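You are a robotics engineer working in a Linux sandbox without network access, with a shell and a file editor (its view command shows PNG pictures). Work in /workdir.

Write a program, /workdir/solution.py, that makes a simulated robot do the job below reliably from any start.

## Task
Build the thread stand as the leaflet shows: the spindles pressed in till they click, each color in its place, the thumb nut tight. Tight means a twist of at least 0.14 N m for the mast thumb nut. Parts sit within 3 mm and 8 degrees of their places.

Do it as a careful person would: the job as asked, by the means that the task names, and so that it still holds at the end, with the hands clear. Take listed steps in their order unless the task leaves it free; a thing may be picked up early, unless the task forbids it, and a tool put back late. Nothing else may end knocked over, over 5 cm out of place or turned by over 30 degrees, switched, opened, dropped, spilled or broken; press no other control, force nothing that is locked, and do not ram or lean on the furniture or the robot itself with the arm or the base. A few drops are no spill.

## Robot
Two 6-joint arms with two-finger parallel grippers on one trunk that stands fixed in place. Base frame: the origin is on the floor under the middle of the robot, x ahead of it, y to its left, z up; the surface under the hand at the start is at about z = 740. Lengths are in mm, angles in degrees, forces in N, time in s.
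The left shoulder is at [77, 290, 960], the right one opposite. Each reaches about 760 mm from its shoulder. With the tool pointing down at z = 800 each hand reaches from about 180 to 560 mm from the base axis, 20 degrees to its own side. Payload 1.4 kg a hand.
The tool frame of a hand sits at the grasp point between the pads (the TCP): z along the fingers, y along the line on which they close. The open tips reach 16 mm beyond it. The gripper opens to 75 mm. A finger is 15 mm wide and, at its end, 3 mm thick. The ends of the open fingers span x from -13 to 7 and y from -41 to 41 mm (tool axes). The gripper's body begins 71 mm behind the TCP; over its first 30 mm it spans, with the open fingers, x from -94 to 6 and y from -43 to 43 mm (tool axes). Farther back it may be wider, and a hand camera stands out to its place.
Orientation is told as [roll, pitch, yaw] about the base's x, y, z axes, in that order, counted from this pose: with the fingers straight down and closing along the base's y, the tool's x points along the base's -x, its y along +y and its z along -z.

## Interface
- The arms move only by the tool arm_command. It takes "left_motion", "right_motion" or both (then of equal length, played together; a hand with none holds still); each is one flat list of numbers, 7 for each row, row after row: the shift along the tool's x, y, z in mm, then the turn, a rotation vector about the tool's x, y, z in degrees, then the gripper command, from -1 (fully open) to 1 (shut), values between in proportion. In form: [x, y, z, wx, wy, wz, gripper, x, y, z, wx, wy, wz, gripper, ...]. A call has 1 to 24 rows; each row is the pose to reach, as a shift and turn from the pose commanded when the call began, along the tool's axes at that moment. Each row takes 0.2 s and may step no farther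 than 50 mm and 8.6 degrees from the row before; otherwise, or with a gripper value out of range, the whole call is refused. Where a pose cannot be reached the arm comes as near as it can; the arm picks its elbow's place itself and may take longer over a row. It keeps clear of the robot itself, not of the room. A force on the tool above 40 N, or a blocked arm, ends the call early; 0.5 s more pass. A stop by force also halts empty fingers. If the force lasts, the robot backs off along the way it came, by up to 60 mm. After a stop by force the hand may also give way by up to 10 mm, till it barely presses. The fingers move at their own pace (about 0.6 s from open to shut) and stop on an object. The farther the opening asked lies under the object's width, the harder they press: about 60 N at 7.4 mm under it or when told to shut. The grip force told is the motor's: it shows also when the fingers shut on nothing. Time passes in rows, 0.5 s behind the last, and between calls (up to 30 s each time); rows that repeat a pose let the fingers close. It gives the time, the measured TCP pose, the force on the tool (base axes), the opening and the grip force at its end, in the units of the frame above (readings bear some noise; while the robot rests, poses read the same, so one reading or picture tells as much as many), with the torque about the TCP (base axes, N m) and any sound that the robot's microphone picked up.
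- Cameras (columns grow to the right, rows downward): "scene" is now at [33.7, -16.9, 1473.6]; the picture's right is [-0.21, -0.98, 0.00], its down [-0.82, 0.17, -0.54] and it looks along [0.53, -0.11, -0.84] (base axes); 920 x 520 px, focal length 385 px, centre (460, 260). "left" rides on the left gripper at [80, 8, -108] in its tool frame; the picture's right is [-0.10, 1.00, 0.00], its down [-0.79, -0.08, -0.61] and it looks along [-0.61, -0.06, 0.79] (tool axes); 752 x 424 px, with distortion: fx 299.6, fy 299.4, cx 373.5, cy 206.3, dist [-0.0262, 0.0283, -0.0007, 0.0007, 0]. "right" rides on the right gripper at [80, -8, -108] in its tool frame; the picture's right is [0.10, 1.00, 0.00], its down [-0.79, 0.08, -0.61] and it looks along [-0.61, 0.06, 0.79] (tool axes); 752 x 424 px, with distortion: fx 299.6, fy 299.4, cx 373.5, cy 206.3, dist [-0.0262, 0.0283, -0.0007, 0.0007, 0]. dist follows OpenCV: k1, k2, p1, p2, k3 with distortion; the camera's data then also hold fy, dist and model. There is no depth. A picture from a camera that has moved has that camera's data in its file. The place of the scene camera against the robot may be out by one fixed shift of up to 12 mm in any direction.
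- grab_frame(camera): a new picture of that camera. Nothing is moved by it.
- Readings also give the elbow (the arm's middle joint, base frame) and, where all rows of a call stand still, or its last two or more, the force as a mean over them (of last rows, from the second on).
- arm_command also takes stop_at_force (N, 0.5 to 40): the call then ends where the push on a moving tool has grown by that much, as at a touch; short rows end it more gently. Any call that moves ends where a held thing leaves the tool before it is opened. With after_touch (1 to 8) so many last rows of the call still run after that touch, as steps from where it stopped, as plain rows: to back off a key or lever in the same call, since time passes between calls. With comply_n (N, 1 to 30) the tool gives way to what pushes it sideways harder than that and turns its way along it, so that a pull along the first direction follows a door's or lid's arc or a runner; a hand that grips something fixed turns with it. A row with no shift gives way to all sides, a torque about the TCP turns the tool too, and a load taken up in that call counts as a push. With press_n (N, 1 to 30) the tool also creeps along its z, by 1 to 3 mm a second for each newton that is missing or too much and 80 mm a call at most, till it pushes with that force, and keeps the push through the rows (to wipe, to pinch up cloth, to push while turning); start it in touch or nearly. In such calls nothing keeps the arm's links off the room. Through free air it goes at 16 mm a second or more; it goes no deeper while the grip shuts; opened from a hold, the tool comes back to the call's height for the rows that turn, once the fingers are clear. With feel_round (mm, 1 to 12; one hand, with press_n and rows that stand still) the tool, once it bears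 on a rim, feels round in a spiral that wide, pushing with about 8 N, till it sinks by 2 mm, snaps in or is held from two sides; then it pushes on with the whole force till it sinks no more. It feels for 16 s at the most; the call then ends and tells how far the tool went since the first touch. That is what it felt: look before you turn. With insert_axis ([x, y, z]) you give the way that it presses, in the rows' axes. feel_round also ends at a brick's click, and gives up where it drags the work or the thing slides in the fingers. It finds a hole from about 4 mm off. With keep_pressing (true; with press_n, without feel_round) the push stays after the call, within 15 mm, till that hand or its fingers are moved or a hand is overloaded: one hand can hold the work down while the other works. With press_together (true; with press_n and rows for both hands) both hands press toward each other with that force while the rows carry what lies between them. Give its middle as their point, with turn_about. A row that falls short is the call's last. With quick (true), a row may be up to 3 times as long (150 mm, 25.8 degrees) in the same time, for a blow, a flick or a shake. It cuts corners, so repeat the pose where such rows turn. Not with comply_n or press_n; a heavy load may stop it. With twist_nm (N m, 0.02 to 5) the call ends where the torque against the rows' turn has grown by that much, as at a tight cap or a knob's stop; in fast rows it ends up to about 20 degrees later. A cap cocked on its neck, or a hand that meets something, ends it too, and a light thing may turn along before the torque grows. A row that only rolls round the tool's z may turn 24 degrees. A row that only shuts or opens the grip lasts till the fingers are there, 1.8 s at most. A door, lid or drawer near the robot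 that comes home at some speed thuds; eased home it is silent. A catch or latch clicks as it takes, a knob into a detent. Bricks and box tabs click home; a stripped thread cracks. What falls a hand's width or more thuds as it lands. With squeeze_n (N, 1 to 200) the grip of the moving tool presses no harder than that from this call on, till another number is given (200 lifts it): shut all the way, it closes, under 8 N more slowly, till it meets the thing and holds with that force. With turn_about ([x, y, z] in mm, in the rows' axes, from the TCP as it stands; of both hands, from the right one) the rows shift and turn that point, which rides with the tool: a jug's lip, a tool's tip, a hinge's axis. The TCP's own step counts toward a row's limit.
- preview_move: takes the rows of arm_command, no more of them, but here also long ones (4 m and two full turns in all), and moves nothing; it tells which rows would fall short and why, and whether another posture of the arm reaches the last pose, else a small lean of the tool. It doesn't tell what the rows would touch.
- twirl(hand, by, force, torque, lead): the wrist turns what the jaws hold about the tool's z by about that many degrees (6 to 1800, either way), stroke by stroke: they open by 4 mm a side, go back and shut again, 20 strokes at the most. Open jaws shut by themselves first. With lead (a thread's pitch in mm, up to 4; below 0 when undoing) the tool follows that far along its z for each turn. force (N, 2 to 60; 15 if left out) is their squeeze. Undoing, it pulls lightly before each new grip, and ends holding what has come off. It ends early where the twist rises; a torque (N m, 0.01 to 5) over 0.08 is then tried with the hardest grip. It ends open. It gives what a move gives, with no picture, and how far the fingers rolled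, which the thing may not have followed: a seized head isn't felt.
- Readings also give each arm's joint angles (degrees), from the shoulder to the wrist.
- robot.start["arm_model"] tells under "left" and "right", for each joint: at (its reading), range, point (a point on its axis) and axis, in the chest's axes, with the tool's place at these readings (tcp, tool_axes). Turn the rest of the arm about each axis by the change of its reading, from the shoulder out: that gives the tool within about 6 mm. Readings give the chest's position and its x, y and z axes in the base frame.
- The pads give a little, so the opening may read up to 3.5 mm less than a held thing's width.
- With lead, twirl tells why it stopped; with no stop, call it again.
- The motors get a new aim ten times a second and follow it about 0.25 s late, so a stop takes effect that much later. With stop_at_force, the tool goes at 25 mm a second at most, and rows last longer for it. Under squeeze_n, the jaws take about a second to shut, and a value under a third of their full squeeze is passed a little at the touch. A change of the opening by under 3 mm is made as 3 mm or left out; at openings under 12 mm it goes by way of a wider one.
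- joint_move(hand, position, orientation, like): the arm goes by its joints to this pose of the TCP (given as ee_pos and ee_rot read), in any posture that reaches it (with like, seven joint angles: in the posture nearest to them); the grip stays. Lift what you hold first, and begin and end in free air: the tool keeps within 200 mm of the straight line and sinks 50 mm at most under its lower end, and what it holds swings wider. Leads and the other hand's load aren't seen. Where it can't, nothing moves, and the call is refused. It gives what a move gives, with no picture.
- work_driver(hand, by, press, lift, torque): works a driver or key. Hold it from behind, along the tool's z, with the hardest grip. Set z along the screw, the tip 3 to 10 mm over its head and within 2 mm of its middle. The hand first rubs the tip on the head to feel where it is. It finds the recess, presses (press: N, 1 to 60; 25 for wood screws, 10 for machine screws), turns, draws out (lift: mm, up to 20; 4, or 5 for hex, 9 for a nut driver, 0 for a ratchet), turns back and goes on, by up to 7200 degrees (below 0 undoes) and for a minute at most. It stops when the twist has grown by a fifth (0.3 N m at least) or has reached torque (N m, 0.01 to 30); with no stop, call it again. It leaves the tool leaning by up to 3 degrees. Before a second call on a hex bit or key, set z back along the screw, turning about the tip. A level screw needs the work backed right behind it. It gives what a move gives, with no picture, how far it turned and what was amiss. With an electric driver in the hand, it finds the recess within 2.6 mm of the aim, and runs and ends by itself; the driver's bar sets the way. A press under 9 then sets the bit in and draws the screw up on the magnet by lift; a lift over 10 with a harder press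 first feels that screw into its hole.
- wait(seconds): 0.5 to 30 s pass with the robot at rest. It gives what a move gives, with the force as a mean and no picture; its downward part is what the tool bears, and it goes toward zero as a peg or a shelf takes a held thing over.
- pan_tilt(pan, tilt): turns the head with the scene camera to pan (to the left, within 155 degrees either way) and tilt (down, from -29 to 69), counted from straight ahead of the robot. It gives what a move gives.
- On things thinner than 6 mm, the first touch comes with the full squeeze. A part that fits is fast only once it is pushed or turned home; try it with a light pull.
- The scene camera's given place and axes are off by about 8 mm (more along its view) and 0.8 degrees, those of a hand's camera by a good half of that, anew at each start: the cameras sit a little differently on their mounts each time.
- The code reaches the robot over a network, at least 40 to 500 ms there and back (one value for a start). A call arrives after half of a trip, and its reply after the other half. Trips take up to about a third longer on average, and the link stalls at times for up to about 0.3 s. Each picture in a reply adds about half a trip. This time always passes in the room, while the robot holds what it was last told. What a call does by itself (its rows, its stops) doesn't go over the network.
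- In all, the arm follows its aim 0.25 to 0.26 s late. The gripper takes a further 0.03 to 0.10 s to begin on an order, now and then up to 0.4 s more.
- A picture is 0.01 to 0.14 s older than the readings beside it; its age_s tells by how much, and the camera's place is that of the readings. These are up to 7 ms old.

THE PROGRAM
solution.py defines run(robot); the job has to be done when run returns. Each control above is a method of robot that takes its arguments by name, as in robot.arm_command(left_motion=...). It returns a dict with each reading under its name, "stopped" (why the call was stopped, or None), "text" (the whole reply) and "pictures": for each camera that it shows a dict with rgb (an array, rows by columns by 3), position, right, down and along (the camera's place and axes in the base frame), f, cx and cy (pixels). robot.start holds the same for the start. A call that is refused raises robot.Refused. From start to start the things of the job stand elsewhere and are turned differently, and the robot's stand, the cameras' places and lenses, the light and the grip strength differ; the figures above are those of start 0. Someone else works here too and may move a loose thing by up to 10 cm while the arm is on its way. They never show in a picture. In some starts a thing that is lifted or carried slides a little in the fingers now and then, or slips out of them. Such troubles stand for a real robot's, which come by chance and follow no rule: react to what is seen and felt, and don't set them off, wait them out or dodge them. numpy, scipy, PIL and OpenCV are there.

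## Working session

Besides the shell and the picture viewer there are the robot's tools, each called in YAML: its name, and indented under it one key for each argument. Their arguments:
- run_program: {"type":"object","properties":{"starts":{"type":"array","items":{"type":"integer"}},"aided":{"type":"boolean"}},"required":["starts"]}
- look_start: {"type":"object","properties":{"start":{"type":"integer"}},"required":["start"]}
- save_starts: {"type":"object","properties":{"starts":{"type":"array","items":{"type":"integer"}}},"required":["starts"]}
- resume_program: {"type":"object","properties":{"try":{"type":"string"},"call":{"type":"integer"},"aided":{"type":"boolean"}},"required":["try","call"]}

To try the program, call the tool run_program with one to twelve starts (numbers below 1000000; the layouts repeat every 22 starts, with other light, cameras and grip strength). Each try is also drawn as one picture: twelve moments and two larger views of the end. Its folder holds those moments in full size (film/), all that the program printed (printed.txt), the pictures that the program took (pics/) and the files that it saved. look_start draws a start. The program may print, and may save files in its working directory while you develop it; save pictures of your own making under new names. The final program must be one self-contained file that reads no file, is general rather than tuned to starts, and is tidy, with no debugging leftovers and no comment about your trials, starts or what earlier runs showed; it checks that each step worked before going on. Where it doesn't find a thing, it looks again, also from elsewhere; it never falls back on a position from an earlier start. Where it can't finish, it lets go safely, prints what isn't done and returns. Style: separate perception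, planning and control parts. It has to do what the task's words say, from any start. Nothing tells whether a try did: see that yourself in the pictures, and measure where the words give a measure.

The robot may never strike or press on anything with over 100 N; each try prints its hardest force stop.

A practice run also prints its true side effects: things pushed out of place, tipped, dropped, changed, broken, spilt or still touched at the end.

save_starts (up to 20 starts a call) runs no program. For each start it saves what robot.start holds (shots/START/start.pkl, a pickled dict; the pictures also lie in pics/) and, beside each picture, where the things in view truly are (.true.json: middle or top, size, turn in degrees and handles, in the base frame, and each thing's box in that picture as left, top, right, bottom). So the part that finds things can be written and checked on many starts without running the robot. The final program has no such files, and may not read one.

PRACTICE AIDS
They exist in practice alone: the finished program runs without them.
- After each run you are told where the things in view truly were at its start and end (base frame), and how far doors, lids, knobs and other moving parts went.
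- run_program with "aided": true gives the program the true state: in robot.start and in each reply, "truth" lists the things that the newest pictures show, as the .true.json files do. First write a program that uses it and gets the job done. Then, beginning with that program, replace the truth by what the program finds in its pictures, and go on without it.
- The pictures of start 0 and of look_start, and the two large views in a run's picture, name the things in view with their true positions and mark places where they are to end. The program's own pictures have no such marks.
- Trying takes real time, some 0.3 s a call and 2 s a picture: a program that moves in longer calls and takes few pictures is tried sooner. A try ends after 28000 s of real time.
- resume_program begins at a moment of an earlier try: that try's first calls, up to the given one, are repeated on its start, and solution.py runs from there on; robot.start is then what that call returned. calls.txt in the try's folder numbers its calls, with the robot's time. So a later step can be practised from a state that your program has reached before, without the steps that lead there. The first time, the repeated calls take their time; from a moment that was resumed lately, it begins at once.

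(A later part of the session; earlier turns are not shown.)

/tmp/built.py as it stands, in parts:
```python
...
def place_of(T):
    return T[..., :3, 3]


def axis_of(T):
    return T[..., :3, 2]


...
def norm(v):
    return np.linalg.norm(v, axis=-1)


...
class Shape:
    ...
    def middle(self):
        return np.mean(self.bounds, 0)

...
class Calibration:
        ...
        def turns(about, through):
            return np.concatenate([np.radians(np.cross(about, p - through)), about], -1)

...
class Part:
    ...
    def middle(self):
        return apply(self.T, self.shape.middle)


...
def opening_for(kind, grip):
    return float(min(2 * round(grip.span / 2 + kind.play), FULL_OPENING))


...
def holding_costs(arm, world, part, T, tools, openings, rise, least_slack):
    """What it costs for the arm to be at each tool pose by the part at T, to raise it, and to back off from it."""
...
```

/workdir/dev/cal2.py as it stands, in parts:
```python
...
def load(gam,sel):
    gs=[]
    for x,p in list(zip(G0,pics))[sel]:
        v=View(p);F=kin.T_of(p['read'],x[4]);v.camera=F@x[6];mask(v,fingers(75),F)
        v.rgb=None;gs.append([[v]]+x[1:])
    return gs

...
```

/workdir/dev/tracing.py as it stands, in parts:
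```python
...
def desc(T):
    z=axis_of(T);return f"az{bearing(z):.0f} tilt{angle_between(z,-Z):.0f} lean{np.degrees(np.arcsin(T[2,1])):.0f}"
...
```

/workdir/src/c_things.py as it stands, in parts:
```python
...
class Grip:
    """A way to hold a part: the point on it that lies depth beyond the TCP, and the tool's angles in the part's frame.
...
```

```bash
cd /workdir; cat src/d_fitting.py; cat src/e_calibration.py
```

```text
import copy
import cv2
import numpy as np
from scipy.linalg import block_diag
from a_geometry import *

# ======================================================================== perception: pictures and shape fitting


class View:
    """A picture, the pose of its camera and how that may be off, and what is known to stand in front of the things."""

    def __init__(self, picture):
        self.rgb = picture["rgb"].astype(np.float32)
        self.light = cv2.GaussianBlur(self.rgb ** 2 / 160, (0, 0), 0.7)
        self.focal = np.array([picture["f"], picture.get("fy", picture["f"])])
        self.centre = np.array([picture["cx"], picture["cy"]]) - 0.5
        self.distortion = picture.get("dist", np.zeros(5))
        axes = np.c_[picture["right"], picture["down"], picture["along"]]
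        self.camera = pose(turn(turn_of(axes)), picture["position"])
        self.blocked = np.zeros(self.rgb.shape[:2], np.uint8)
        self.occluders, self.freedoms, self.ignored, self._edge_maps = [], [], [], []

    def at(self, camera):
        view = copy.copy(self)
        view.camera = camera
        return view

    @property
    def eye(self):
        return self.camera[:3, 3]

    def _distorted(self, xy):
        k1, k2, p1, p2, k3 = self.distortion
        x, y = xy[..., 0], xy[..., 1]
        r2 = np.minimum(x * x + y * y, 4)
        gain = 1 + r2 * (k1 + r2 * (k2 + r2 * k3))
        return np.stack([x * gain + 2 * p1 * x * y + p2 * (r2 + 2 * x * x),
                         y * gain + 2 * p2 * x * y + p1 * (r2 + 2 * y * y)], -1)

    def local(self, points):
        return (np.asarray(points, float) - self.eye) @ self.camera[:3, :3]

    def project(self, points):
        p = self.local(points)
        return self.centre + self.focal * self._distorted((p[..., :2] / np.maximum(p[..., 2:], 1)).clip(-20, 20))

    def ray(self, pixels):
        seen = (np.asarray(pixels, float) - self.centre) / self.focal
        xy = seen
        for _ in range(6):
            xy = xy + seen - self._distorted(xy)
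        return unit(np.concatenate([xy, np.ones_like(xy[..., :1])], -1)) @ self.camera[:3, :3].T

    def on_level(self, pixels, z):
        ray = self.ray(pixels)
        return self.eye + ray * ((z - self.eye[2]) / np.minimum(ray[..., 2:], -1e-3))

    def scale(self, point):
        """Pixels per mm at this point."""
        return self.focal[0] / max(self.local(point)[2], 20)

    def silhouette(self, shape, T, grow=0):
        mask = np.zeros_like(self.blocked)
        for corners in shape.corners:
            points = apply(T, corners)
            if (self.local(points)[:, 2] > 10).all():
                cv2.fillConvexPoly(mask, cv2.convexHull(np.rint(self.project(points)).astype(np.int32)), 1)
        return cv2.dilate(mask, np.ones((2 * grow + 1,) * 2, np.uint8))

    def is_free(self, pixels):
        height, width = self.blocked.shape
        u, v = np.rint(pixels).astype(int).T
        inside = (u > 2) & (v > 2) & (u < width - 3) & (v < height - 3)
        return inside & (self.blocked[v.clip(0, height - 1), u.clip(0, width - 1)] == 0)

    def colours(self, pixels):
        pixels = np.asarray(pixels, np.float32)
        grid = pixels.reshape(len(pixels), -1, 2)
        values = cv2.remap(self.light, grid, None, cv2.INTER_LINEAR, borderMode=cv2.BORDER_REPLICATE)
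        return values.reshape(*pixels.shape[:-1], 3)

    def edge_maps(self):
        """For eight directions, how clear an edge runs across that direction near each pixel (0 to 1)."""
        if not self._edge_maps:
            image = np.log(cv2.GaussianBlur(self.rgb, (0, 0), 1.0) + 40)
            du, dv = (cv2.Sobel(image, cv2.CV_32F, i, 1 - i, scale=1 / 8) for i in (1, 0))
            uu, uv, vv = (du * du).sum(2), (du * dv).sum(2), (dv * dv).sum(2)
            for angle in np.arange(8) * np.pi / 8:
                c, s = np.float32(np.cos(angle)), np.float32(np.sin(angle))
                across = c * c * uu + 2 * c * s * uv + s * s * vv
                clear = np.maximum(4 * across - 3 * (uu + vv), 0) / (uu + vv + 0.05 ** 2)
                self._edge_maps.append(cv2.GaussianBlur(clear, (0, 0), 1.0))
        return self._edge_maps


def visible_edges(view, shape, T, others=(), gap=3.0):
    """Edge points of the shape at T that show in the view: their places, pixels and pixel normals."""
    eye = apply(inverse(T), view.eye)
    points, directions = shape.edges(eye, gap / view.scale(T[:3, 3]))
    world = apply(T, points)
    pixels = view.project(world)
    keep = view.is_free(pixels) & (view.local(world)[:, 2] > 20)
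    keep[keep] = ~shape.hides(eye, points[keep])
    for other, where in [*others, *view.occluders]:
        to_other = inverse(where)
        keep[keep] = ~other.hides(apply(to_other, view.eye), apply(to_other, world[keep]), margin=0.3)
    cells = np.floor(pixels[keep] * 2 / gap) @ (1, 4096)  # edges that are seen end on would crowd into a few pixels
    keep = np.flatnonzero(keep)[np.unique(cells, return_index=True)[1]]
    along = unit(view.project(world[keep] + 0.1 * directions[keep] @ T[:3, :3].T) - pixels[keep])
    return world[keep], pixels[keep], along[:, ::-1] * (-1, 1)


def edge_candidates(view, pixels, normals, reach, count=4):
    """The clearest edges along each normal: their offsets in pixels and their clearness (0 to 1)."""
    offsets = np.arange(-reach - 1, reach + 1.1, 0.5)
    line = pixels[:, None] + offsets[None, :, None] * normals[:, None]
    aside = normals[:, None, ::-1] * (-1.2, 1.2)
    left, middle, right = (view.colours(line + k * aside) for k in (-1, 0, 1))
    profile = (left + middle + right) / 3
    slope = np.linalg.norm(profile[:, 2:] - profile[:, :-2], axis=2)
    sideways = np.linalg.norm(right - left, axis=2)[:, 1:-1] / 2.4
    contrast = np.maximum(slope - sideways, 0) / (profile[:, 1:-1].mean(2) + 15)
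    before, here, after = slope[:, :-2], slope[:, 1:-1], slope[:, 2:]
    clear = (contrast ** 2 / (contrast ** 2 + 0.09 ** 2))[:, 1:-1] * ((here > before) & (here >= after))
    exact = offsets[2:-2] + 0.25 * ((after - before) / np.maximum(2 * here - before - after, 1e-6)).clip(-1, 1)
    best = np.argsort(-clear, axis=1)[:, :count]
    return np.take_along_axis(exact, best, 1), np.take_along_axis(clear, best, 1)


def pixel_rates(view, points, normals, pivot):
    """How far the points move along their normals, in pixels, for each part of a twist about the pivot."""
    p = view.local(points)
    n = normals * view.focal / p[:, 2:]
    rate = np.c_[n, -(n * p[:, :2]).sum(1) / p[:, 2]] @ view.camera[:3, :3].T
    return np.c_[rate, np.radians(np.cross(points - pivot, rate))]


def best_shift(view, pixels, normals, reach):
    """The shift of the picture points that lays them best on edges, and the mean clearness there."""
    shifts = steps(reach, 1 + reach // 24).astype(int)
    bins = np.rint(np.arctan2(normals[:, 1], normals[:, 0]) * 8 / np.pi).astype(int) % 8
    height, width = view.blocked.shape
    u, v = np.rint(pixels).astype(int).T
    u, v = (u[:, None, None] + shifts).clip(0, width - 1), (v[:, None, None] + shifts[:, None]).clip(0, height - 1)
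    score = sum((edges[v[bins == i], u[bins == i]] * (view.blocked[v[bins == i], u[bins == i]] == 0)).sum(0)
                for i, edges in enumerate(view.edge_maps())) / len(pixels)
    row, column = np.unravel_index(score.argmax(), score.shape)
    return shifts[[column, row]], float(score.max())


def scatter(shift, angle, axes=np.eye(3)):
    """The covariance of a twist with these spreads (numbers, or triples along the axes)."""
    return block_diag(*(axes * np.square(spread) @ axes.T for spread in (shift, angle)))


class Freedom:
    """A way in which things may be off: by a twist about the pivot with this covariance."""

    def __init__(self, pivot, covariance):
        variances, directions = np.linalg.eigh(covariance)
        self.pivot, self.covariance, self.basis = pivot, covariance, directions * np.sqrt(variances.clip(0))


class Body:
    """A shape at a pose from which it may be off by its freedoms."""

    def __init__(self, shape, T, *freedoms):
        self.shape, self.T, self.freedoms = shape, T, freedoms


def displaced(T, freedoms, twists):
    for freedom in freedoms:
        T = moved(T, twists.get(freedom, np.zeros(6)), freedom.pivot)
    return T


class Outline:
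    """The edges of a body that show in a view, and how fast they move with each of the freedoms."""

    SWELL = 0.45  # by how many pixels light and shade make things look stouter or slimmer

    def __init__(self, view, body, twists, freedoms, others, gap):
        self.view, self.body = view, body
        self.seen = view.at(displaced(view.camera, view.freedoms, twists))
        T = displaced(body.T, body.freedoms, twists)
        points, self.pixels, self.normals = visible_edges(self.seen, body.shape, T, others, gap)
        self.rates = np.zeros((len(points), 6 * len(freedoms)))
        for i, freedom in enumerate(freedoms):
            sign = (freedom in body.freedoms) - (freedom in view.freedoms)
            if sign:
                pivot = freedom.pivot + twists.get(freedom, np.zeros(6))[:3]
                self.rates[:, 6 * i:6 * i + 6] = sign * pixel_rates(self.seen, points, self.normals, pivot) @ freedom.basis

    @property
    def swell(self):
        outward = ((self.pixels - self.pixels.mean(0)) * self.normals).sum(1)
        return self.SWELL * np.tanh(outward / 2)


def outlines(views, bodies, twists, freedoms, others, gap):
    placed = [(body.shape, displaced(body.T, body.freedoms, twists)) for body in bodies]
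    every = [Outline(view, body, twists, freedoms, [*others, *placed[:i], *placed[i + 1:]], gap)
             for view in views for i, body in enumerate(bodies) if body not in view.ignored]
    return [outline for outline in every if len(outline.pixels)]


def search(view, bodies, twists, freedom, reach, others=(), gap=3.0):
    """Slides the bodies' edges over the picture by one freedom. Gives the best match's score and twists."""
    seen = outlines([view], bodies, twists, [freedom], others, gap)
    if sum(len(outline.pixels) for outline in seen) < 8:
        return 0.0, twists
    pixels, normals, rates = (np.concatenate([getattr(outline, name) for outline in seen])
                              for name in ("pixels", "normals", "rates"))
    shift, score = best_shift(view, pixels, normals, int(reach))
    values = np.linalg.solve(rates.T @ rates + np.eye(6), rates.T @ normals @ shift)
    return score, {**twists, freedom: twists.get(freedom, 0) + freedom.basis @ values}


def best_of(scored, count):
    return [entry[1:] if len(entry) > 2 else entry[1] for entry in sorted(scored, key=lambda entry: -entry[0])[:count]]


class Fit:
    """The twists of the views' and the bodies' freedoms at which the bodies' edges lie on those in the pictures."""

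    def __init__(self, views, bodies, twists, others=(), blurs=(4, 2, 1, 0.6), gap=3.0, only=None):
        self.freedoms = only or list(dict.fromkeys(freedom for each in (*views, *bodies) for freedom in each.freedoms))
        basis = block_diag(*(freedom.basis for freedom in self.freedoms))
        self.values = np.linalg.pinv(basis, 1e-6) @ np.concatenate([twists.get(each, np.zeros(6)) for each in self.freedoms])
        self.twists, self.information = twists, np.eye(len(basis))
        for blur in blurs:
            self.outlines = outlines(views, bodies, self.twists, self.freedoms, others, gap)
            if self.outlines:
                self._improve(blur)
                self.twists = {**twists, **dict(zip(self.freedoms, (basis @ self.values).reshape(-1, 6)))}

    def _improve(self, blur):
        candidates = [edge_candidates(each.view, each.pixels, each.normals, int(2.5 * blur + 1.5)) for each in self.outlines]
        offsets, clear = map(np.concatenate, zip(*candidates))
        rates = np.c_[np.concatenate([outline.rates for outline in self.outlines]),
                      block_diag(*(outline.swell[:, None] for outline in self.outlines))]
        counts = np.array([len(outline.pixels) for outline in self.outlines])
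        weights = np.repeat(1 / (1 + counts / 50), counts) / blur ** 2
        values = np.r_[self.values, np.zeros(len(counts))]
        change = 0 * values
        for _ in range(5):
            miss = offsets - (rates @ change)[:, None]
            likely = clear * np.exp(-0.5 * (miss / blur) ** 2)
            share = likely / (likely.sum(1, keepdims=True) + 0.15)
            weighted = rates.T * share.sum(1) * weights
            self.information = weighted @ rates + np.eye(len(values))
            wanted = (share * offsets).sum(1) / (share.sum(1) + 1e-9)
            change = np.linalg.solve(self.information, weighted @ wanted - values)
        self.values = (values + change)[:len(self.values)]
        found = (clear * np.exp(-0.5 * (miss / 0.8) ** 2)).max(1)
        for outline, matches in zip(self.outlines, np.split(found, counts.cumsum())):
            outline.matches = matches

    def pose(self, body):
        return displaced(body.T, body.freedoms, self.twists)

    def covariance(self, freedom):
        block = slice(6 * self.freedoms.index(freedom), 6 * self.freedoms.index(freedom) + 6)
        return freedom.basis @ np.linalg.inv(self.information)[block, block] @ freedom.basis.T

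    def matches(self, body=None, view=None):
        """For each edge point that should show, how well it does (0 to 1)."""
        return np.concatenate([[], *(outline.matches for outline in self.outlines
                                     if body in (None, outline.body) and view in (None, outline.view))])

    def support(self, body=None, view=None):
        """The share of the edges that show where they should; a few points alone count for little."""
        matches = self.matches(body, view)
        return matches.sum() / (len(matches) + 8)

    @property
    def merit(self):
        return self.support() - 0.003 * self.values @ self.values
import numpy as np
from a_geometry import *
from b_kinematics import *
from c_things import *
from d_fitting import *

# ======================================================================== perception: where a hand truly is


class Calibration:
    """Turns an arm's readings into its true pose in the world's frame.

    A Kalman filter over the arm's errors. Its last six states hold what is left over near the latest posture.
    """

    LOCAL_SPAN = 30.0

    def __init__(self, chain, robot_base, q):
        self.chain, self.robot_base = chain, robot_base
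        self.posture, self.anchor, self.play = q, q, np.zeros(6)
        count = self.features(q).shape[-1]
        self.mean, self.covariance = np.zeros(count), np.eye(count)

    def follow(self, q):
        """Keeps track of the side of its backlash that each joint lies on."""
        self.play = np.clip(self.play + (q - self.posture) / 0.2, -1, 1)
        self.posture = q

    def features(self, q):
        """For each error of the arm, the twist that one standard deviation of it gives the tool."""
        T, points, axes = self.chain.forward(q)
        p = place_of(T)[..., None, :]
        same = np.broadcast_to(np.eye(3), axes_of(T).shape)

        def shifts(directions):
            return np.concatenate([directions, 0 * directions], -1)

        def turns(about, through):
            return np.concatenate([np.radians(np.cross(about, p - through)), about], -1)

        joints = turns(axes, points)
        waves = [size * joints * wave(np.radians(rate * q))[..., None]
                 for rate, size in ((2, 0.6), (4, 0.2)) for wave in (np.sin, np.cos)]
        stretch = [3.0 * shifts(same) * (p - (450, 0, 880))[..., i, None] / 100 for i in range(3)]
        rows = [2.5 * joints, 15.0 * shifts(same), turns(same, points[..., :1, :]), *waves, *stretch,
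                2.0 * shifts(np.swapaxes(axes_of(T), -1, -2)), 0.07 * joints * self.play[:, None],
                0.9 * shifts(same), 0.15 * turns(same, p)]
        rows = np.concatenate(rows, -2).reshape(*q.shape[:-1], -1, 2, 3) @ axes_of(self.robot_base).T
        return np.swapaxes(rows.reshape(*q.shape[:-1], -1, 6), -1, -2)

    def _kept(self, q):
        """For each state, how much of it still holds at this posture."""
        kept = np.ones((*q.shape[:-1], len(self.mean)))
        kept[..., -6:] = np.exp(-norm(q - self.anchor) / self.LOCAL_SPAN)[..., None]
        return kept

    def error(self, q):
        return (self.features(q) @ (self.mean * self._kept(q))[..., None])[..., 0]

    def true_pose(self, reading):
        return nudged(self.robot_base @ reading, self.error(self.chain.nearest(reading)))

    def reading_for(self, T, rounds=3):
        """The reading at which the tool truly is at T."""
        to_robot = inverse(self.robot_base)
        reading = to_robot @ nudged(T, -self.error(self.posture))
        for _ in range(rounds):
            reading = to_robot @ nudged(T, -self.error(self.chain.nearest(reading)))
        return reading

    def spread(self):
        """Moves the filter on to the present posture, and gives the covariance of the tool's twist there."""
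        kept = self._kept(self.posture) * np.r_[np.ones(len(self.mean) - 6), np.full(6, 0.97)]
        self.mean = self.mean * kept
        self.covariance = self.covariance * np.outer(kept, kept) + np.diag(1 - kept ** 2)
        self.anchor = self.posture
        features = self.features(self.posture)
        return features @ self.covariance @ features.T

    def loosen(self):
        """Allows for a far greater error near the present posture."""
        self.covariance[-6:, -6:] += 9 * np.eye(6)

    def learn(self, twist, covariance):
        """Takes in a twist of the tool that was fitted with spread() as its prior, and the covariance left."""
        features = self.features(self.posture)
        prior = features @ self.covariance @ features.T
        gain = self.covariance @ features.T @ np.linalg.inv(prior)
        self.mean = self.mean + gain @ twist
        self.covariance = self.covariance - gain @ (prior - covariance) @ gain.T


def find_camera_mount(view, side, opening):
    """Where the camera sits on the gripper, from the fingers in its picture; None if they don't show well."""
    view.camera = camera_mount(side)
    freedom = Freedom(np.zeros(3), scatter(5, 0.4))
    fingers = Body(finger_outline(opening), np.eye(4), freedom)
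    starts = [search(view, [fingers], {freedom: np.r_[axis_of(view.camera) * depth, 0, 0, 0]}, freedom, 30)
              for depth in steps(15, 3)]
    fit = Fit([view], [fingers], best_of(starts, 1)[0])
    return inverse(fit.pose(fingers)) @ view.camera if fit.support() > 0.55 else None


def anchor(view, bodies, others, guesses=()):
    """Fits the view's camera, which may be far off, to the bodies; guesses are more twists to start from."""
    freedom, sight = view.freedoms[0], axis_of(view.camera)
    shift, angle = np.sqrt(np.diag(freedom.covariance).reshape(2, 3).mean(1))
    starts, blurs = [{}, *guesses], (4, 3, 2, 1)
    if shift > 2 or angle > 0.5:
        twists = [np.r_[sight * depth + np.radians(roll) * np.cross(sight, freedom.pivot - view.eye), sight * roll]
                  for depth, roll in zip(*grid(steps(2 * shift, 8), steps(2 * angle, 2.5)))]
        reach = min(5 * shift + 12 * angle, 70)
        starts += best_of([search(view, bodies, {freedom: twist}, freedom, reach, others, 7) for twist in twists], 3)
        blurs = (6, *blurs)
    return max((Fit([view], bodies, start, others, blurs, 4.0) for start in starts), key=lambda fit: fit.merit)
```

```bash
cd /workdir; ls dev; cat dev/solution_dev.py; cat dev/tracing.py 2>/dev/null | head -150; cat dev/cp.py
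```

```text
__pycache__
aided.py
ba0.py
build.py
cal.py
cal0.pkl
cal1.pkl
cal2.py
cal3.py
cal4.py
cal5.py
cal6.py
cp.py
ctl.py
dbg.py
dims.py
dims2.py
ed.py
fake.py
fingers.py
fr.py
kin.py
lab.py
lg.sh
mont.py
mv.py
offline.py
ov.py
rec_test.py
rs.sh
sm.sh
solution_dev.py
st.py
sv.py
t.py
tracing.py
vis.py
import sys;sys.path[:0]=['/workdir/src','/workdir/dev']
import n_job,tracing,traceback
def run(robot):
    try: n_job.run(tracing.Spy(robot))
    except Exception: tracing.log(traceback.format_exc());print(traceback.format_exc())
    finally: tracing.log('END',tracing.STATE['clock']);tracing.save()
"development traces"
import time,pickle,numpy as np,cv2,traceback,sys
np.set_printoptions(precision=2,suppress=True,linewidth=200)
from a_geometry import *
STATE={'truth':[],'n':0,'origin':np.zeros(3),'file':None,'t0':time.time(),'clock':0}
SHOTS=[]
def log(*a):
    if STATE['file'] is None: STATE['file']=open('log.txt','w',buffering=1)
    print(f"#{STATE['n']}",*a,file=STATE['file'])
NAMES={'bobbin':'wound bobbin','thumb nut':'mast thumb nut','mast':'square mast'}
def truth_of(part,T=None):
    T=part.T if T is None else T
    if T is None: return None
    ts=[t for t in STATE['truth'] if 'centre' in t and (t['name']==NAMES.get(part.name,part.name) or part.colour and t['name']==part.colour+' thread cone')]
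    return min(ts,key=lambda t:norm(np.array(t['centre'])-STATE['origin']-apply(T,part.shape.middle))) if ts else None
def err(part,T=None):
    t=truth_of(part,T)
    if not t: return ''
    T=part.T if T is None else T;m=part.shape.middle if part.kind.name!='cone' else np.array([0,0,29.])
    return f"err{(apply(T,m)-(np.array(t['centre'])-STATE['origin'])).round(1)} tilt {angle_between(axis_of(T),Z):.1f}/{t['tilt']}"
def tru(*names): return ' '.join(f"{t['name'].split()[-1]}{np.array(t['centre'])-STATE['origin']} y{t['yaw']} t{t['tilt']}" for t in STATE['truth'] if t['name'] in names)
def dump(view,items,tag):
    SHOTS.append(dict(jpg=cv2.imencode('.png',view.rgb.astype(np.uint8))[1],camera=view.camera,focal=view.focal,centre=view.centre,dist=view.distortion,blocked=np.packbits(view.blocked),tag=f"{tag}#{STATE['n']}",cam='hand',items=items,truth=STATE['truth'],origin=STATE['origin'],occ=[T for s,T in view.occluders]));view.shot=len(SHOTS)-1
def save(): pickle.dump(SHOTS,open('shots.pkl','wb'))
def desc(T):
    z=axis_of(T);return f"az{bearing(z):.0f} tilt{angle_between(z,-Z):.0f} lean{np.degrees(np.arcsin(T[2,1])):.0f}"
def push(self):
    _, points, axes = self.chain.forward(self.posture);levers = np.cross(axes, place_of(self.reading) - points) / 1000
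    return axes_of(self.calibration.robot_base) @ np.linalg.solve(levers.T @ (levers / self.STIFFNESS[:, None]) * 1000, place_of(self.aim) - place_of(self.reading))
def state(arm,goal):
    d=difference(arm.lead,goal).round(1);return f"off{d} push{push(arm).round(1)} F{arm.read('ft_force')} w{arm.opening}"
def checkpoint(job,name):
    from c_things import Kind,Grip,BOBBIN,NUT,HOLDER,CONE,SPINDLE,MAST,BAR
    K=[BOBBIN,NUT,HOLDER,CONE,SPINDLE,MAST,BAR];link=job.link;r=link.robot;link.robot=None;rd=link.readings;link.readings=None
    class P(pickle.Pickler):
        def persistent_id(s,o):
            if isinstance(o,Kind): return ('k',o.name)
            for k in K:
                if o is k.shape: return ('s',k.name)
    P(open(f'cp_{name}.pkl','wb')).dump((job,STATE['origin'],STATE['n']));link.robot=r;link.readings=rd
def restore(robot,path):
    from c_things import BOBBIN,NUT,HOLDER,CONE,SPINDLE,MAST,BAR
    class U(pickle.Unpickler):
        def persistent_load(s,i): k=[k for k in (BOBBIN,NUT,HOLDER,CONE,SPINDLE,MAST,BAR) if k.name==i[1]][0];return k if i[0]=='k' else k.shape
    job,o,STATE['n']=U(open(path,'rb')).load();job.link.robot=Spy(robot);STATE['origin']=o;job.link.readings=robot.start;return job
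def trace(what,*a):
    if what=='anchor':
        sg,arm,view,f=a;dump(view,[],arm.name[0]);view.arm=arm
        log('   look',view.shot,arm.name[0],'sup',' '.join(f'{f.support(b):.2f}/{len(f.matches(b))}' for b in sg.bodies if len(f.matches(b))),'ign',len(view.ignored),'tw',f.twists.get(view.freedoms[0],np.zeros(6)).round(1))
    elif what=='find':
        sg,part,body,f=a
        if f.support()<.4: log('  WEAK find',part.name,'sup %.2f n %d'%(f.support(),len(f.matches())),err(part,f.pose(body)))
        sg.subject=part
    elif what=='recognise':
        r=a[0];part=r.part;b=r.best
        for v in r.views:
            if hasattr(v,'shot'): SHOTS[v.shot]['items']=[i for i in SHOTS[v.shot]['items'] if i[0]=='base']+[(part.kind.name,b.T)]
        log('  recognise',part.name,[getattr(v,'shot',0) for v in r.views],'sup',np.array(b.supports),'lvl',b.is_level,'lead %.2f ev %.0f'%(r.lead,b.evidence),'SURE' if r.is_sure else '-',b.middle.round(),err(part,b.T))
    elif what=='conclude':
        sg,f=a
        for v in sg.views:
            SHOTS[v.shot]['camera']=v.arm.tool@v.arm.mount;SHOTS[v.shot]['items']=[('base',sg.world.base)]+[(p.kind.name,p.T) for p in sg.world.placed()]
        p=getattr(sg,'subject',None)
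        if p in sg.parts:
            b=sg.parts[p];log('   fit',p.name,[v.shot for v in sg.views],' '.join(f'{f.support(b,v):.2f}/{len(f.matches(b,v))}' for v in sg.views),f.twists[b.freedoms[0]].round(1),err(p),'base',difference(sg.world.base,np.eye(4))[[0,1,5]].round(1))
    elif what=='lookout': z=axis_of(a[2]);log('   lookout',a[0].name[0],'cost %.1f az %.0f tilt %.0f'%(a[1],bearing(z),angle_between(z,-Z)),place_of(a[2]).round(),'legs',a[3] and len(a[3])-1)
    elif what=='closed': log('  closed',a[1].name,'w',a[0].opening,'g',a[0].read('grip_force'),'off',difference(a[0].tool,a[2]).round(1))
    elif what=='line_up': log('  line_up',a[1].name,'miss',a[2].round(1),a[3])
    elif what in('bear','turn','rub','slid','pressed'): log(' ',what,state(*a[:2]),*a[2:])
    elif what=='plan':
        p,t=a;log(' PLAN',p.name,p.middle.round(),t and f"{t.arm.name} final={t.final} cost {t.cost:.1f} {desc(p.T@t.tool_on_part)} hold {desc(t.grip.holding)} to {place_of(t.goal).round()}")
    elif what=='set_down': log('  set_down',a[0].name,err(a[0]))
    elif what=='gap': log('  gap %.2f'%a[0].gap,'skew %.1f'%difference(a[0].bar.T,a[0].world.base)[5],tru('mast thumb nut','guide bar','thread stand base'))
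    elif what=='stroke': s=a[0];log('  stroke',*a[1:],'turned %.0f'%(bearing(axis_of(s.arm.tool))-s.first),'dz %.1f'%(s.arm.tool-s._tools(s.first))[2,3],'M',s.arm.read('ft_torque'),'w',s.arm.opening)
    elif what=='step': log('STEP',a[1],'clock',STATE['clock'],'real %.0f'%(time.time()-STATE['t0']),'cpu %.0f'%time.process_time());checkpoint(a[0],STATE['n']);save()
    elif what=='mishap': log('MISHAP',a[1] if type(a[1]).__name__=='Mishap' else 'Error '+repr(a[1]),'@',' < '.join(f.name for f in traceback.extract_tb(a[1].__traceback__)[:0:-1]));checkpoint(a[0],STATE['n']);save()
    else: log(' ',*a)
class Spy:
    KNOWN=('left','right','chest','head','clock','text','truth','pictures','arm_model','taken')
    def __init__(s,robot):
        s.robot=robot;s.start=robot.start;s.Refused=robot.Refused;STATE['truth']=robot.start.get('truth') or [];s.prev={};s.orient()
    def orient(s):
        for t in STATE['truth']:
            if t['name']=='square mast' and not STATE['origin'].any(): b=t['centre'];STATE['origin']=np.array([b[0]-133.5,round((b[1]-185)/10)*10,751.])
    def __getattr__(s,name):
        def call(**k):
            try: r=getattr(s.robot,name)(**k)
            finally: STATE['n']+=1
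            STATE['truth']=r.get('truth') or STATE['truth'];STATE['clock']=r.get('clock',STATE['clock']);s.orient()
            if name!='grab_frame':
                extra=[l for l in r['text'].split('\n') if l and (not l.startswith(s.KNOWN) or l.startswith(('left hand','right hand')))]
                if extra: log('  !',name,*[e[:260] for e in extra])
            return r
        return call
def resumed(robot,path,body):
    import n_job
    job=restore(robot,path)
    for p in job.world.parts:
        for k,v in dict(backdrop=None,lost_at=np.zeros(3),dead_ends=[]).items():
            if not hasattr(p,k): setattr(p,k,v)
    for a in job.world.arms:
        a.update()
        if not hasattr(a,'has_slid'): a.has_slid=False
    try: body(job,job.world)
    except Exception: log(traceback.format_exc());print(traceback.format_exc())
    finally: log('END',STATE['clock']);save()
def cont(job,w,upto=None):
    "continues the job from a checkpoint"
    from n_job import BOBBIN,MAST,SPINDLE,HOLDER,CONE,BAR,NUT,Place,at,BOBBIN_SEAT,MAST_SEAT,SPINDLE_SEATS,COLLAR,FLANGE,MAST_SHOULDER,BAR_THICKNESS,THREAD_START,unseen_parts,Mishap
    import n_job;job.to_do+=['x']*9
    def fit(kind,places,colours=None):
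        done=[p for p in w.seated if p.kind is kind];n=len(done)
        r=done+job.fit(kind,places[n:],colours and colours[n:])
        if kind.name==upto: raise StopIteration
        return r
    try:
        fit(BOBBIN,[Place(BOBBIN_SEAT)]);mast,=fit(MAST,[Place(MAST_SEAT)]);sp=fit(SPINDLE,[Place(s) for s in SPINDLE_SEATS])
        hs=fit(HOLDER,[Place(at(0,0,COLLAR),s) for s in sp]);fit(CONE,[Place(at(0,0,FLANGE),h) for h in hs],[p.colour for p in w.parts if p.kind is CONE])
        bar,=fit(BAR,[Place(at(0,0,MAST_SHOULDER),mast)]);nut,=(p for p in w.parts if p.kind is NUT)
        job.persist(job.fasten,nut,Place(at(0,0,BAR_THICKNESS+THREAD_START),bar));abs(w.skew_of(bar))>3 and job.persist(n_job.centre_bar,w,bar,np.sign(w.skew_of(bar)));print('unseen',job.persist(unseen_parts,w))
    except StopIteration: pass
    job.finish()
"load a checkpoint offline"
import sys,glob,types
sys.path[:0]=['/workdir/src','/workdir/dev']
from n_job import *
import tracing,n_job
tracing.STATE['file']=sys.stdout
class Dummy:
    Refused=Exception;start={}
def load(run,n):
    d=sorted(glob.glob(f'/workdir/runs/{run}'))[-1]
    job=tracing.restore(Dummy(),f'{d}/cp_{n}.pkl');return job,job.world
def names(world,*without):
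    return ['table','board','bearers','base']+['clutter']*len(world.clutter)+['trunk','beyond']+[p.name for p in world.placed(*without)]+[a.name+x for a in world.arms if a not in without for x in(' hand',' forearm')]
def show_gaps(arm,world,q):
    obs=[(*s,0.) for s in world.supports()]+world.obstacles(arm,arm.held);T=arm.tools_at(q[None]);fg=forearm_gaps(arm,q[None],obs)[:,0]
    print(q.round(),'slack %.0f'%arm.chain.slack(q),place_of(T[0]).round(),[(n,round(float(arm.shape.gaps(T,o,w,40.)[0])),round(float(f)),d) for n,(o,w,d),f in zip(names(world,arm,arm.held),obs,fg) if min(arm.shape.gaps(T,o,w,40.)[0],f)<20+d])
def why(arm,world,part,T,tool,opening,rise):
    hand=hand_shape(arm.side,opening);wo=[part,*world.arms];obs=[(*s,0) for s in world.supports()]+world.obstacles(*wo)
    for n,st in (('at',tool),('back',backed(tool,50)),('up',shifted(tool,rise*Z)),('back20',backed(tool,20))):
        q=arm.postures_for(st[None]);print(n,q[0].round(),'slack %.1f'%arm.chain.slack(q)[0],'self %.1f'%hand.gaps(st[None],part.shape,T,9.)[0],'fore %.0f'%forearm_gaps(arm,q,obs).min(),[(k,round(float(g),1)) for k,(o,w,d) in zip(names(world,*wo),obs) if (g:=hand.gaps(st[None],o,w,9.)[0])<9])
```

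```bash
cd /workdir; cat dev/ed.py; cat dev/lg.sh dev/sm.sh dev/rs.sh; dev/lg.sh "030_start66" look 200 | awk -F'[# ]' '$2>30 && $2<110' | head -60; ls runs/030_start66 | head -40
```

```text
def P(p): return p if '/' in p else f'/workdir/src/{p}.py'
def sub(path,old,new,count=1):
    path=P(path);s=open(path).read();assert old in s,(path,old);open(path,'w').write(s.replace(old,new,count))
def between(path,a,b,new):
    path=P(path);s=open(path).read();i=s.index(a);j=s.index(b,i) if b else len(s);open(path,'w').write(s[:i]+new+s[j:])
#!/bin/bash
# lg.sh [run-glob] [grep -v pattern]
d=$(ls -d /workdir/runs/${1:-*} | tail -1); sed 's/  */ /g; s/\[ /[/g; s/ \]/]/g' $d/log.txt | grep -v "${2:-zzzz}" | cut -c1-${3:-200}
#!/bin/bash
# sm.sh NNN : summary of a batch
for d in /workdir/runs/$1_start*; do
echo "== $(basename $d): $(tail -1 $d/log.txt | cut -c1-40) | steps $(grep -c STEP $d/log.txt) taps $(grep -c ' bear' $d/log.txt) rubs $(grep -c ' rub ' $d/log.txt) staged $(grep -c set_down $d/log.txt) | $(cat $d/printed.txt | tail -3 | cut -c1-200)"
grep "MISHAP\|moved?\|thud\|crack\|Error" $d/log.txt | sed 's/  */ /g; s/; the commanded pose is now the measured one//' | cut -c1-${2:-150} | head -${3:-8}
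done
#!/bin/bash
# rs.sh run call upto : solution.py continues from a checkpoint
cat > /workdir/solution.py <<F
import sys;sys.path[:0]=['/workdir/src','/workdir/dev']
import n_job,tracing
def run(robot): tracing.resumed(robot,'/workdir/runs/$1/cp_$2.pkl',lambda job,w: tracing.cont(job,w,'$3'))
F
#33 recognise cone holder [8] sup [0.62] lvl True lead 0.66 ev 92 SURE [226. 167. 3.] err[1.4 -1.5 0.3] tilt 0.1/0
#37 recognise bobbin [9] sup [0.66] lvl True lead 0.33 ev 81 SURE [124. 25. 6.] err[0.2 0.1 -0.1] tilt 0.1/0
#40 recognise yellow cone [10] sup [0.72] lvl True lead 0.55 ev 149 SURE [-120. -99. 20.] err[0.6 0. -0.1] tilt 0.1/0
#42 recognise thumb nut [11] sup [0.67] lvl True lead 0.25 ev 73 SURE [29. -235. 8.] err[0.3 -0. 0.6] tilt 0.0/0
#45 recognise red cone [12] sup [0.8] lvl True lead 0.50 ev 171 SURE [-46. -304. 31.] err[0.6 -0.4 -0.1] tilt 0.1/0
#47 recognise blue cone [13] sup [0.76] lvl True lead 0.76 ev 169 SURE [-14. -383. 20.] err[-0.1 -0.6 -0.1] tilt 0.1/0
#54 recognise cone holder [14] sup [0.62] lvl True lead 0.74 ev 119 SURE [38. 324. 14.] err[1.1 -0.2 0.2] tilt 0.1/0
#54 STEP ready clock 116.8 real 130 cpu 25
#57 base 0.7962404571696854 [0.78 -0.09 0. 0. -0. -0.11]
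#57 moved? cone holder
#60 recognise cone holder [15] sup [0.62] lvl True lead 0.79 ev 117 SURE [38. 324. 14.] err[1.2 -0.2 0.2] tilt 0.1/0
#60 PLAN cone holder [226. 167. 3.] left final=False cost 9.1 az-11 tilt59 lean-30 hold az0 tilt53 lean0 to [-34. 459. -11.]
#64 fit cone holder [16] 0.63/187 [0.8 0.1 -0. -0. -0. 0.] err[2.2 -1.5 0.2] tilt 0.1/0 base [0.2 0.1 0.]
#66 fit cone holder [17] 0.45/75 [0.1 -0.8 0. -0. -0. -0.] err[2.3 -2.3 0.3] tilt 0.1/0 base [0.2 0.1 0.]
#70 closed cone holder w 17.6 g 15.9 off [5.4 -4. 12.2 -1.3 -2.4 0.]
#71 ! arm_command stopped in row 5 (left hand): the held thing left the tool; the commanded pose is now the measured one
#73 MISHAP the cone holder slipped out of the left hand @ check_hold < play < must_play < nudge < correct < shift < take < move_aside
#78 base 0.7967415943029387 [0.78 -0.09 -0. 0. -0. -0.12]
#79 base 0.796053313202451 [0.78 -0.09 -0. 0. -0. -0.12]
#83 recognise cone holder [18] sup [0.61] lvl True lead 0.65 ev 86 SURE [243. 150. 3.] err[0.9 0. 0.3] tilt 0.1/0
#83 PLAN cone holder [243. 150. 3.] None
#86 base 0.7969391836730103 [0.78 -0.08 0. 0. 0. -0.11]
#86 moved? cone holder
#89 recognise cone holder [19] sup [0.61] lvl True lead 0.62 ev 87 SURE [244. 149. 3.] err[1.1 -0.8 0.3] tilt 0.1/0
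#89 PLAN bobbin [124. 25. 6.] right final=True cost 0.3 az20 tilt35 lean0 hold az0 tilt35 lean0 to [39. -80. 22.]
#95 fit bobbin [20] 0.64/134 [-0.1 0. 0.1 0. -0. 0.] err[0. 0.1 -0.1] tilt 0.2/0 base [0.2 0.1 0.]
#97 fit bobbin [21] 0.58/138 [0.5 0.1 0. 0. -0.1 -0.] err[0.5 0.2 -0.1] tilt 0.2/0 base [0.2 0.1 0.]
#101 closed bobbin w 19.0 g 17.4 off [1.3 -0.2 0.7 0.1 -0.3 -0.2]
#103 fit bobbin [22] 0.54/94 [0.1 0.4 0. 1. -2.2 0.4] err[1.6 1.3 -0.] tilt 1.9/1 base [0.1 0.2 0.]
#109 fit bobbin [23, 24] 0.51/108 0.47/43 [-1.3 0.3 -1.6 -0.3 -2.2 0.5] err[-0. 0.6 0.6] tilt 1.2/2 base [0.2 0.2 0.]
#109 measured 2 2 0.46
#109 line_up bobbin miss [1.4 -2.3 -5.4 1.1 -0.5 0.] 
calls.txt
cp_128.pkl
cp_173.pkl
cp_212.pkl
cp_249.pkl
cp_292.pkl
cp_296.pkl
cp_367.pkl
cp_424.pkl
cp_522.pkl
cp_54.pkl
cp_593.pkl
cp_669.pkl
cp_710.pkl
cp_73.pkl
cp_798.pkl
cp_871.pkl
film
film.png
log.txt
pics
printed.txt
shots.pkl
solution.py
```

```bash
cd /workdir; sed -n 60,75p runs/030_start66/calls.txt | cut -c1-600; cat src/b_kinematics.py
```

```text
60 133.5 s grab_frame
61 138.4 s arm_command
62 141.5 s arm_command
63 143.5 s arm_command
64 143.6 s grab_frame
65 146.9 s arm_command
66 147.1 s grab_frame
67 149.2 s arm_command
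68 150.5 s arm_command
69 151.7 s arm_command
70 154.4 s arm_command
71 156.5 s arm_command
72 157.9 s arm_command
73 158.8 s joint_move
74 159.9 s arm_command
75 163.6 s arm_command
import numpy as np
from a_geometry import *

# ======================================================================== kinematics


class Chain:
    """The joints of one arm in the robot's base frame. side is 1 for the left arm, -1 for the right."""

    LIMITS = np.array([(-148, 173), (-88, 118), (2, 175), (-88, 88), (2, 178), (-118, 118)], float)
    HOME = np.array([0, 0, 90, 90, 90, 0], float)
    UPPER_ARM, FOREARM, WRIST = 264.0, np.hypot(245, 60), 74.0
    STRAIGHT = np.degrees(np.arctan2(60, 245))
    WRIST_IN_TOOL = np.array([-44, 0, -166.3])

    def __init__(self, side):
        self.side = side
        self.points = np.array([(60, 0, 920), (80, 0, 960), (80, 0, 1224), (325, 0, 1284),
                                (325, 0, 1210), (325, 0, 1210)]) + 300 * side * Y
        self.axes = np.array([-side * Z, Y, Y, Y, side * X, side * Z])
        self.tool = pose(DOWN, (281, 300 * side, 1043.7))

    def forward(self, q):
        """The tool's pose, and a point on each joint's axis with that axis."""
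        T = pose(p=np.zeros((*q.shape[:-1], 3)))
        points, axes = [], []
        for j, (point, axis) in enumerate(zip(self.points, self.axes)):
            points.append(apply(T, point))
            axes.append(axes_of(T) @ axis)
            R = turn_about(axis, q[..., j] - self.HOME[j])
            T = T @ pose(R, point - R @ point)
        return T @ self.tool, np.stack(points, -2), np.stack(axes, -2)

    def solve(self, T):
        """The joint angles for these tool poses; out of reach, the elbow's angle falls below its range."""
        wrist = apply(T, self.WRIST_IN_TOOL) - self.points[1] + 20 * X
        azimuth = bearing(wrist)
        M = turn_about(Z, -azimuth) @ axes_of(T) @ DOWN
        lean = np.degrees(np.arcsin(np.clip(-M[..., 1, 2], -1, 1)))
        pitch = np.arctan2(M[..., 0, 2], M[..., 2, 2])
        roll = np.degrees(np.arctan2(M[..., 1, 0], M[..., 1, 1]))
        out = norm(wrist[..., :2]) - 20 + self.WRIST * np.sin(pitch)
        up = wrist[..., 2] + self.WRIST * np.cos(pitch)
        a, b, span = self.UPPER_ARM, self.FOREARM, np.hypot(out, up)
        bend = np.arccos(np.clip((span ** 2 - a * a - b * b) / (2 * a * b), -1, 1))
        shoulder = 90 - np.degrees(np.arctan2(up, out) + np.arctan2(b * np.sin(bend), a + b * np.cos(bend)))
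        elbow = np.degrees(bend) + self.STRAIGHT
        hand = wrapped(np.degrees(pitch) + 180 - shoulder - elbow)
        elbow = np.where(span > a + b, a + b - span, elbow)
        return np.stack([-self.side * azimuth, shoulder, elbow, hand, 90 + self.side * lean, self.side * roll], -1)

    def nearest(self, T):
        """The postures within the joints' limits that come nearest to these tool poses."""
        q = self.solve(T).clip(*self.LIMITS.T)
        q[..., 2] = np.maximum(q[..., 2], self.STRAIGHT + 0.5)
        return q

    def slack(self, q):
        """How many degrees the postures keep from the joints' limits and from a straight elbow."""
        room = np.minimum(q - self.LIMITS[:, 0], self.LIMITS[:, 1] - q).min(-1)
        return np.minimum(room, (q[..., 2] - self.STRAIGHT) / 3)
```

```bash
cd /workdir; cat tab.py | head -40; ls shots | tr '\n' ' '; python3 - <<'E'
import json,glob,numpy as np
for s in range(22):
    f=glob.glob(f'shots/{s}/pics/*scene.true.json') or glob.glob(f'shots/{s}/*scene*.true.json')
    if not f: print(s,'none');continue
    d=json.load(open(f[0]));d=d if isinstance(d,list) else d.get('things',d)
    out=[]
    for t in d:
        if 'centre' in t and any(k in t['name'] for k in('holder','cone','bobbin','nut')):
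            c=np.array(t['centre']);r=min(np.hypot(c[0]-80,c[1]-y) for y in(300,-300))
            if r>640: out.append((t['name'].split()[-1],c.round().tolist(),round(r),t['tilt']))
    print(s,out)
E
```

```text
import json,sys,glob,pickle
for i in map(int,sys.argv[1:]):
    T={}
    for c in ('scene','left','right'):
        for t in json.load(open(f'shots/{i}/pics/000_{c}.true.json'))['things']:
            T[(t['name'],tuple(t.get('centre',t.get('top',[0]))))]=t
    d=pickle.load(open(f'shots/{i}/start.pkl','rb'))
    print('--',i,[int(x) for x in d['left_ee_pos']],[int(x) for x in d['right_ee_pos']],d['head pan, tilt'])
    s=''
    for k in sorted(T):
        t=T[k]
        if 'yaw' not in t: s+=str({a:b for a,b in t.items() if a!='box'}) if i==1 else t['name']+str([int(x) for x in k[1]])+'; '; continue
        if t['name'] in('spindle',) : continue
        s+=f"{t['name'].replace('thread ','').replace('stand ','').replace('cone holder','H').replace(' cone','').replace('mast thumb ','').replace('square ','').replace('wound ','').replace('guide ','').replace('parts ','')}{','.join(str(int(x)) for x in t['centre'])}"+(f"y{int(t['yaw'])}" if 'b' in t['name'][-5:] or t['tilt'] else '')+(f"T{t['tilt']}" if t['tilt'] else '')+'; '
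    print(s)
0 1 10 11 12 13 14 15 16 17 18 19 2 20 21 22 23 26 28 3 36 4 44 5 6 7 8 9 0 [('holder', [729.0, 49.0, 754.0], 696, 0)]
1 []
2 [('holder', [702.0, 136.0, 754.0], 643, 0)]
3 [('holder', [700.0, 81.0, 761.0], 658, 24)]
4 []
5 []
6 [('holder', [730.0, 30.0, 754.0], 704, 0), ('holder', [727.0, 119.0, 754.0], 672, 0)]
7 []
8 []
9 []
10 []
11 []
12 []
13 [('holder', [696.0, 94.0, 754.0], 650, 0)]
14 [('holder', [698.0, 59.0, 762.0], 663, 26)]
15 []
16 [('holder', [744.0, -73.0, 754.0], 702, 0)]
17 []
18 [('holder', [735.0, -178.0, 754.0], 666, 0)]
19 [('holder', [727.0, 114.0, 754.0], 673, 0)]
20 []
21 [('holder', [748.0, -134.0, 754.0], 688, 0)]
```

```bash
cd /workdir; for d in runs/*; do f=$d/log.txt; [ -f $f ] || continue; grep -H -A8 "PLAN cone holder.*final=False" $f | grep "PLAN cone holder.*final=False\|closed\|MISHAP" | sed 's/  */ /g; s/runs\///; s/\/log.txt//' | cut -c1-190; done | grep -A2 "tilt[5-9][0-9] lean" | head -90
```

```text
027_start0:#495 PLAN cone holder [-95. -91. 3.] right final=False cost 3.6 az-0 tilt45 lean-0 hold az180 tilt70 lean0 to [-144. 93. 10.]
027_start0-#500 MISHAP the cone holder isn't where it was @ take < fetch < install
027_start14:#81 PLAN cone holder [195. 178. 11.] left final=False cost 5.4 az-31 tilt54 lean6 hold az5 tilt78 lean20 to [-35. 460. -1.]
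027_start14-#93 closed cone holder w 19.4 g 16.3 off [ 4.2 -1.1 5.6 -0.6 -1.3 0.2]
027_start21:#62 PLAN cone holder [245. -65. 3.] right final=False cost 6.7 az16 tilt56 lean-20 hold az-14 tilt56 lean-20 to [ -14. -267. 0.]
027_start21-#72 closed cone holder w 19.4 g 16.4 off [ 4.1 0.5 8.3 0.4 -1.5 0.1]
027_start3:#56 PLAN cone holder [197. 203. 10.] left final=False cost 3.7 az-13 tilt46 lean-4 hold az0 tilt70 lean0 to [-37. 456. -1.]
027_start3-#67 closed cone holder w 21.2 g 18.6 off [-1.1 0.4 -3.3 0. 0.3 0.2]
028_start0:#57 PLAN cone holder [226. 168. 3.] left final=False cost 9.2 az-11 tilt59 lean-30 hold az0 tilt53 lean0 to [-49. 461. -11.]
028_start0-#67 closed cone holder w 18.8 g 16.6 off [ 3.7 -2.8 8.9 -0.4 -1.5 0.3]
030_start50:#56 PLAN cone holder [227. 98. 3.] left final=False cost 8.3 az-18 tilt58 lean18 hold az0 tilt56 lean0 to [-80. 466. -11.]
030_start50-#67 closed cone holder w 18.6 g 16.7 off [ 4.2 -1.4 5.6 -0.2 -1.1 -0. ]
030_start60:#48 PLAN cone holder [241. -51. 3.] right final=False cost 8.7 az13 tilt56 lean30 hold az0 tilt50 lean0 to [-150. -389. -11.]
030_start60-#58 closed cone holder w 18.4 g 18.9 off [ 6.8 3.1 12.1 1.2 -2.4 -0.1]
030_start62:#53 PLAN cone holder [233. -59. 3.] right final=False cost 1.5 az10 tilt50 lean0 hold az0 tilt50 lean0 to [-136. -280. -11.]
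030_start62-#63 closed cone holder w 21.1 g 16.4 off [ 0.2 0.5 -0.3 -0.2 -0.3 -0.3]
030_start63:#62 PLAN cone holder [224. 233. 3.] left final=False cost 5.6 az-17 tilt55 lean18 hold az0 tilt53 lean0 to [-39. 494. -11.]
030_start63-#72 closed cone holder w 19.9 g 16.4 off [ 3. -2.2 5.7 -0.2 -0.9 -0.7]
030_start65:#54 PLAN cone holder [243. -61. 3.] right final=False cost 6.8 az13 tilt55 lean18 hold az0 tilt53 lean0 to [ -10. -264. 0.]
030_start65-#64 closed cone holder w 19.4 g 17.8 off [ 2.4 1.7 3.4 0.5 -0.9 -0.2]
030_start66:#60 PLAN cone holder [226. 167. 3.] left final=False cost 9.1 az-11 tilt59 lean-30 hold az0 tilt53 lean0 to [-34. 459. -11.]
030_start66-#70 closed cone holder w 17.6 g 15.9 off [ 5.4 -4. 12.2 -1.3 -2.4 0. ]
030_start66-#73 MISHAP the cone holder slipped out of the left hand @ check_hold < play < must_play < nudge < correct < shift < take < move_aside
030_start66:#703 PLAN cone holder [-91. -94. -1.] right final=False cost 22.4 az-5 tilt26 lean-2 hold az180 tilt75 lean0 to [-147. 130. 10.]
030_start66-#710 MISHAP the cone holder isn't where it was @ take < fetch < install
030_start66:#866 PLAN cone holder [-72. -0. 12.] right final=False cost 5.2 az11 tilt29 lean4 hold az0 tilt80 lean0 to [-159. 115. -1.]
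030_start66-#871 MISHAP the cone holder isn't where it was @ take < fetch < install
030_start66-#871 MISHAP the cone holder isn't where it was @ take < fetch < install < persist < persist < fit < run
```

```bash
cd /workdir; export OMP_NUM_THREADS=1 OPENBLAS_NUM_THREADS=1; cat > /tmp/far.py <<'E'
import sys;sys.path[:0]=['/workdir/dev']
from cp import *
job,w=load('030_start66',54)
h=max((p for p in w.parts if p.kind is HOLDER),key=lambda p:p.middle[0]);print(h.middle)
arm=w.arms[0];print(arm.shoulder)
def reach(gr,y,drop_mast=False):
    best=None
    ww=copy.copy(w);ww.parts=[p for p in w.parts if not(drop_mast and p.kind is MAST)]
    for x in np.arange(195,290,2.):
        T=at(x,y,-11);h.T=T
        tools=(T@HOLDER.turns@np.array([g.closing for g in gr])[:,None]).reshape(-1,4,4)
        op=np.repeat([opening_for(HOLDER,g) for g in gr],36)
        ok=(axis_of(tools)[:,0]>0.3)
        c=np.full(len(tools),np.inf);c[ok]=holding_costs(arm,ww,h,T,tools[ok],op[ok],LIFT,1.5)
        if np.isfinite(c.min()): best=(x,round(norm((place_of(T)-arm.shoulder)[:2])),tracing.desc(tools[c.argmin()]))
        else: break
    return best
for cant in(0,18,30,40,50,60):
  for height,depth in((17,9),(21,9),(21,12),(25,11),(26,13)):
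    gr=[Grip(height*Z,21,depth,tilt,cant=c,span=21+abs(c)/4) for tilt in range(20,90,3) for c in(-cant,cant)]
    print(cant,height,depth,reach(gr,160),reach(gr,160,True))
E
time python3 /tmp/far.py
```

```text
[225.9  167.45   3.27]
[-434.19  438.23  169.  ]
0 17 9 None None
0 21 9 (np.float64(203.0), 695, 'az-20 tilt53 lean0') (np.float64(203.0), 695, 'az-20 tilt53 lean0')
0 21 12 (np.float64(205.0), 697, 'az-20 tilt53 lean0') (np.float64(205.0), 697, 'az-20 tilt53 lean0')
0 25 11 (np.float64(205.0), 697, 'az-20 tilt53 lean0') (np.float64(205.0), 697, 'az-20 tilt53 lean0')
0 26 13 (np.float64(217.0), 708, 'az-20 tilt56 lean0') (np.float64(217.0), 708, 'az-20 tilt56 lean0')
18 17 9 None None
18 21 9 (np.float64(213.0), 704, 'az-27 tilt55 lean18') (np.float64(213.0), 704, 'az-27 tilt55 lean18')
18 21 12 (np.float64(217.0), 708, 'az-27 tilt55 lean18') (np.float64(217.0), 708, 'az-27 tilt55 lean18')
18 25 11 (np.float64(215.0), 706, 'az-13 tilt55 lean-18') (np.float64(215.0), 706, 'az-13 tilt55 lean-18')
18 26 13 (np.float64(223.0), 714, 'az-18 tilt58 lean18') (np.float64(225.0), 716, 'az-28 tilt58 lean18')
30 17 9 None None
30 21 9 None None
30 21 12 None None
30 25 11 (np.float64(223.0), 714, 'az-13 tilt56 lean-30') (np.float64(231.0), 721, 'az-29 tilt59 lean30')
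30 26 13 (np.float64(235.0), 725, 'az-41 tilt61 lean30') (np.float64(239.0), 728, 'az-31 tilt61 lean30')
40 17 9 None None
40 21 9 None None
40 21 12 None None
40 25 11 None None
40 26 13 (np.float64(237.0), 727, 'az-11 tilt59 lean-40') (np.float64(237.0), 727, 'az-11 tilt59 lean-40')
50 17 9 None None
50 21 9 None None
50 21 12 None None
50 25 11 None None
50 26 13 None None
60 17 9 None None
60 21 9 None None
60 21 12 None None
60 25 11 None None
60 26 13 None None
real	0m27.390s
user	0m22.856s
sys	0m1.460s
```

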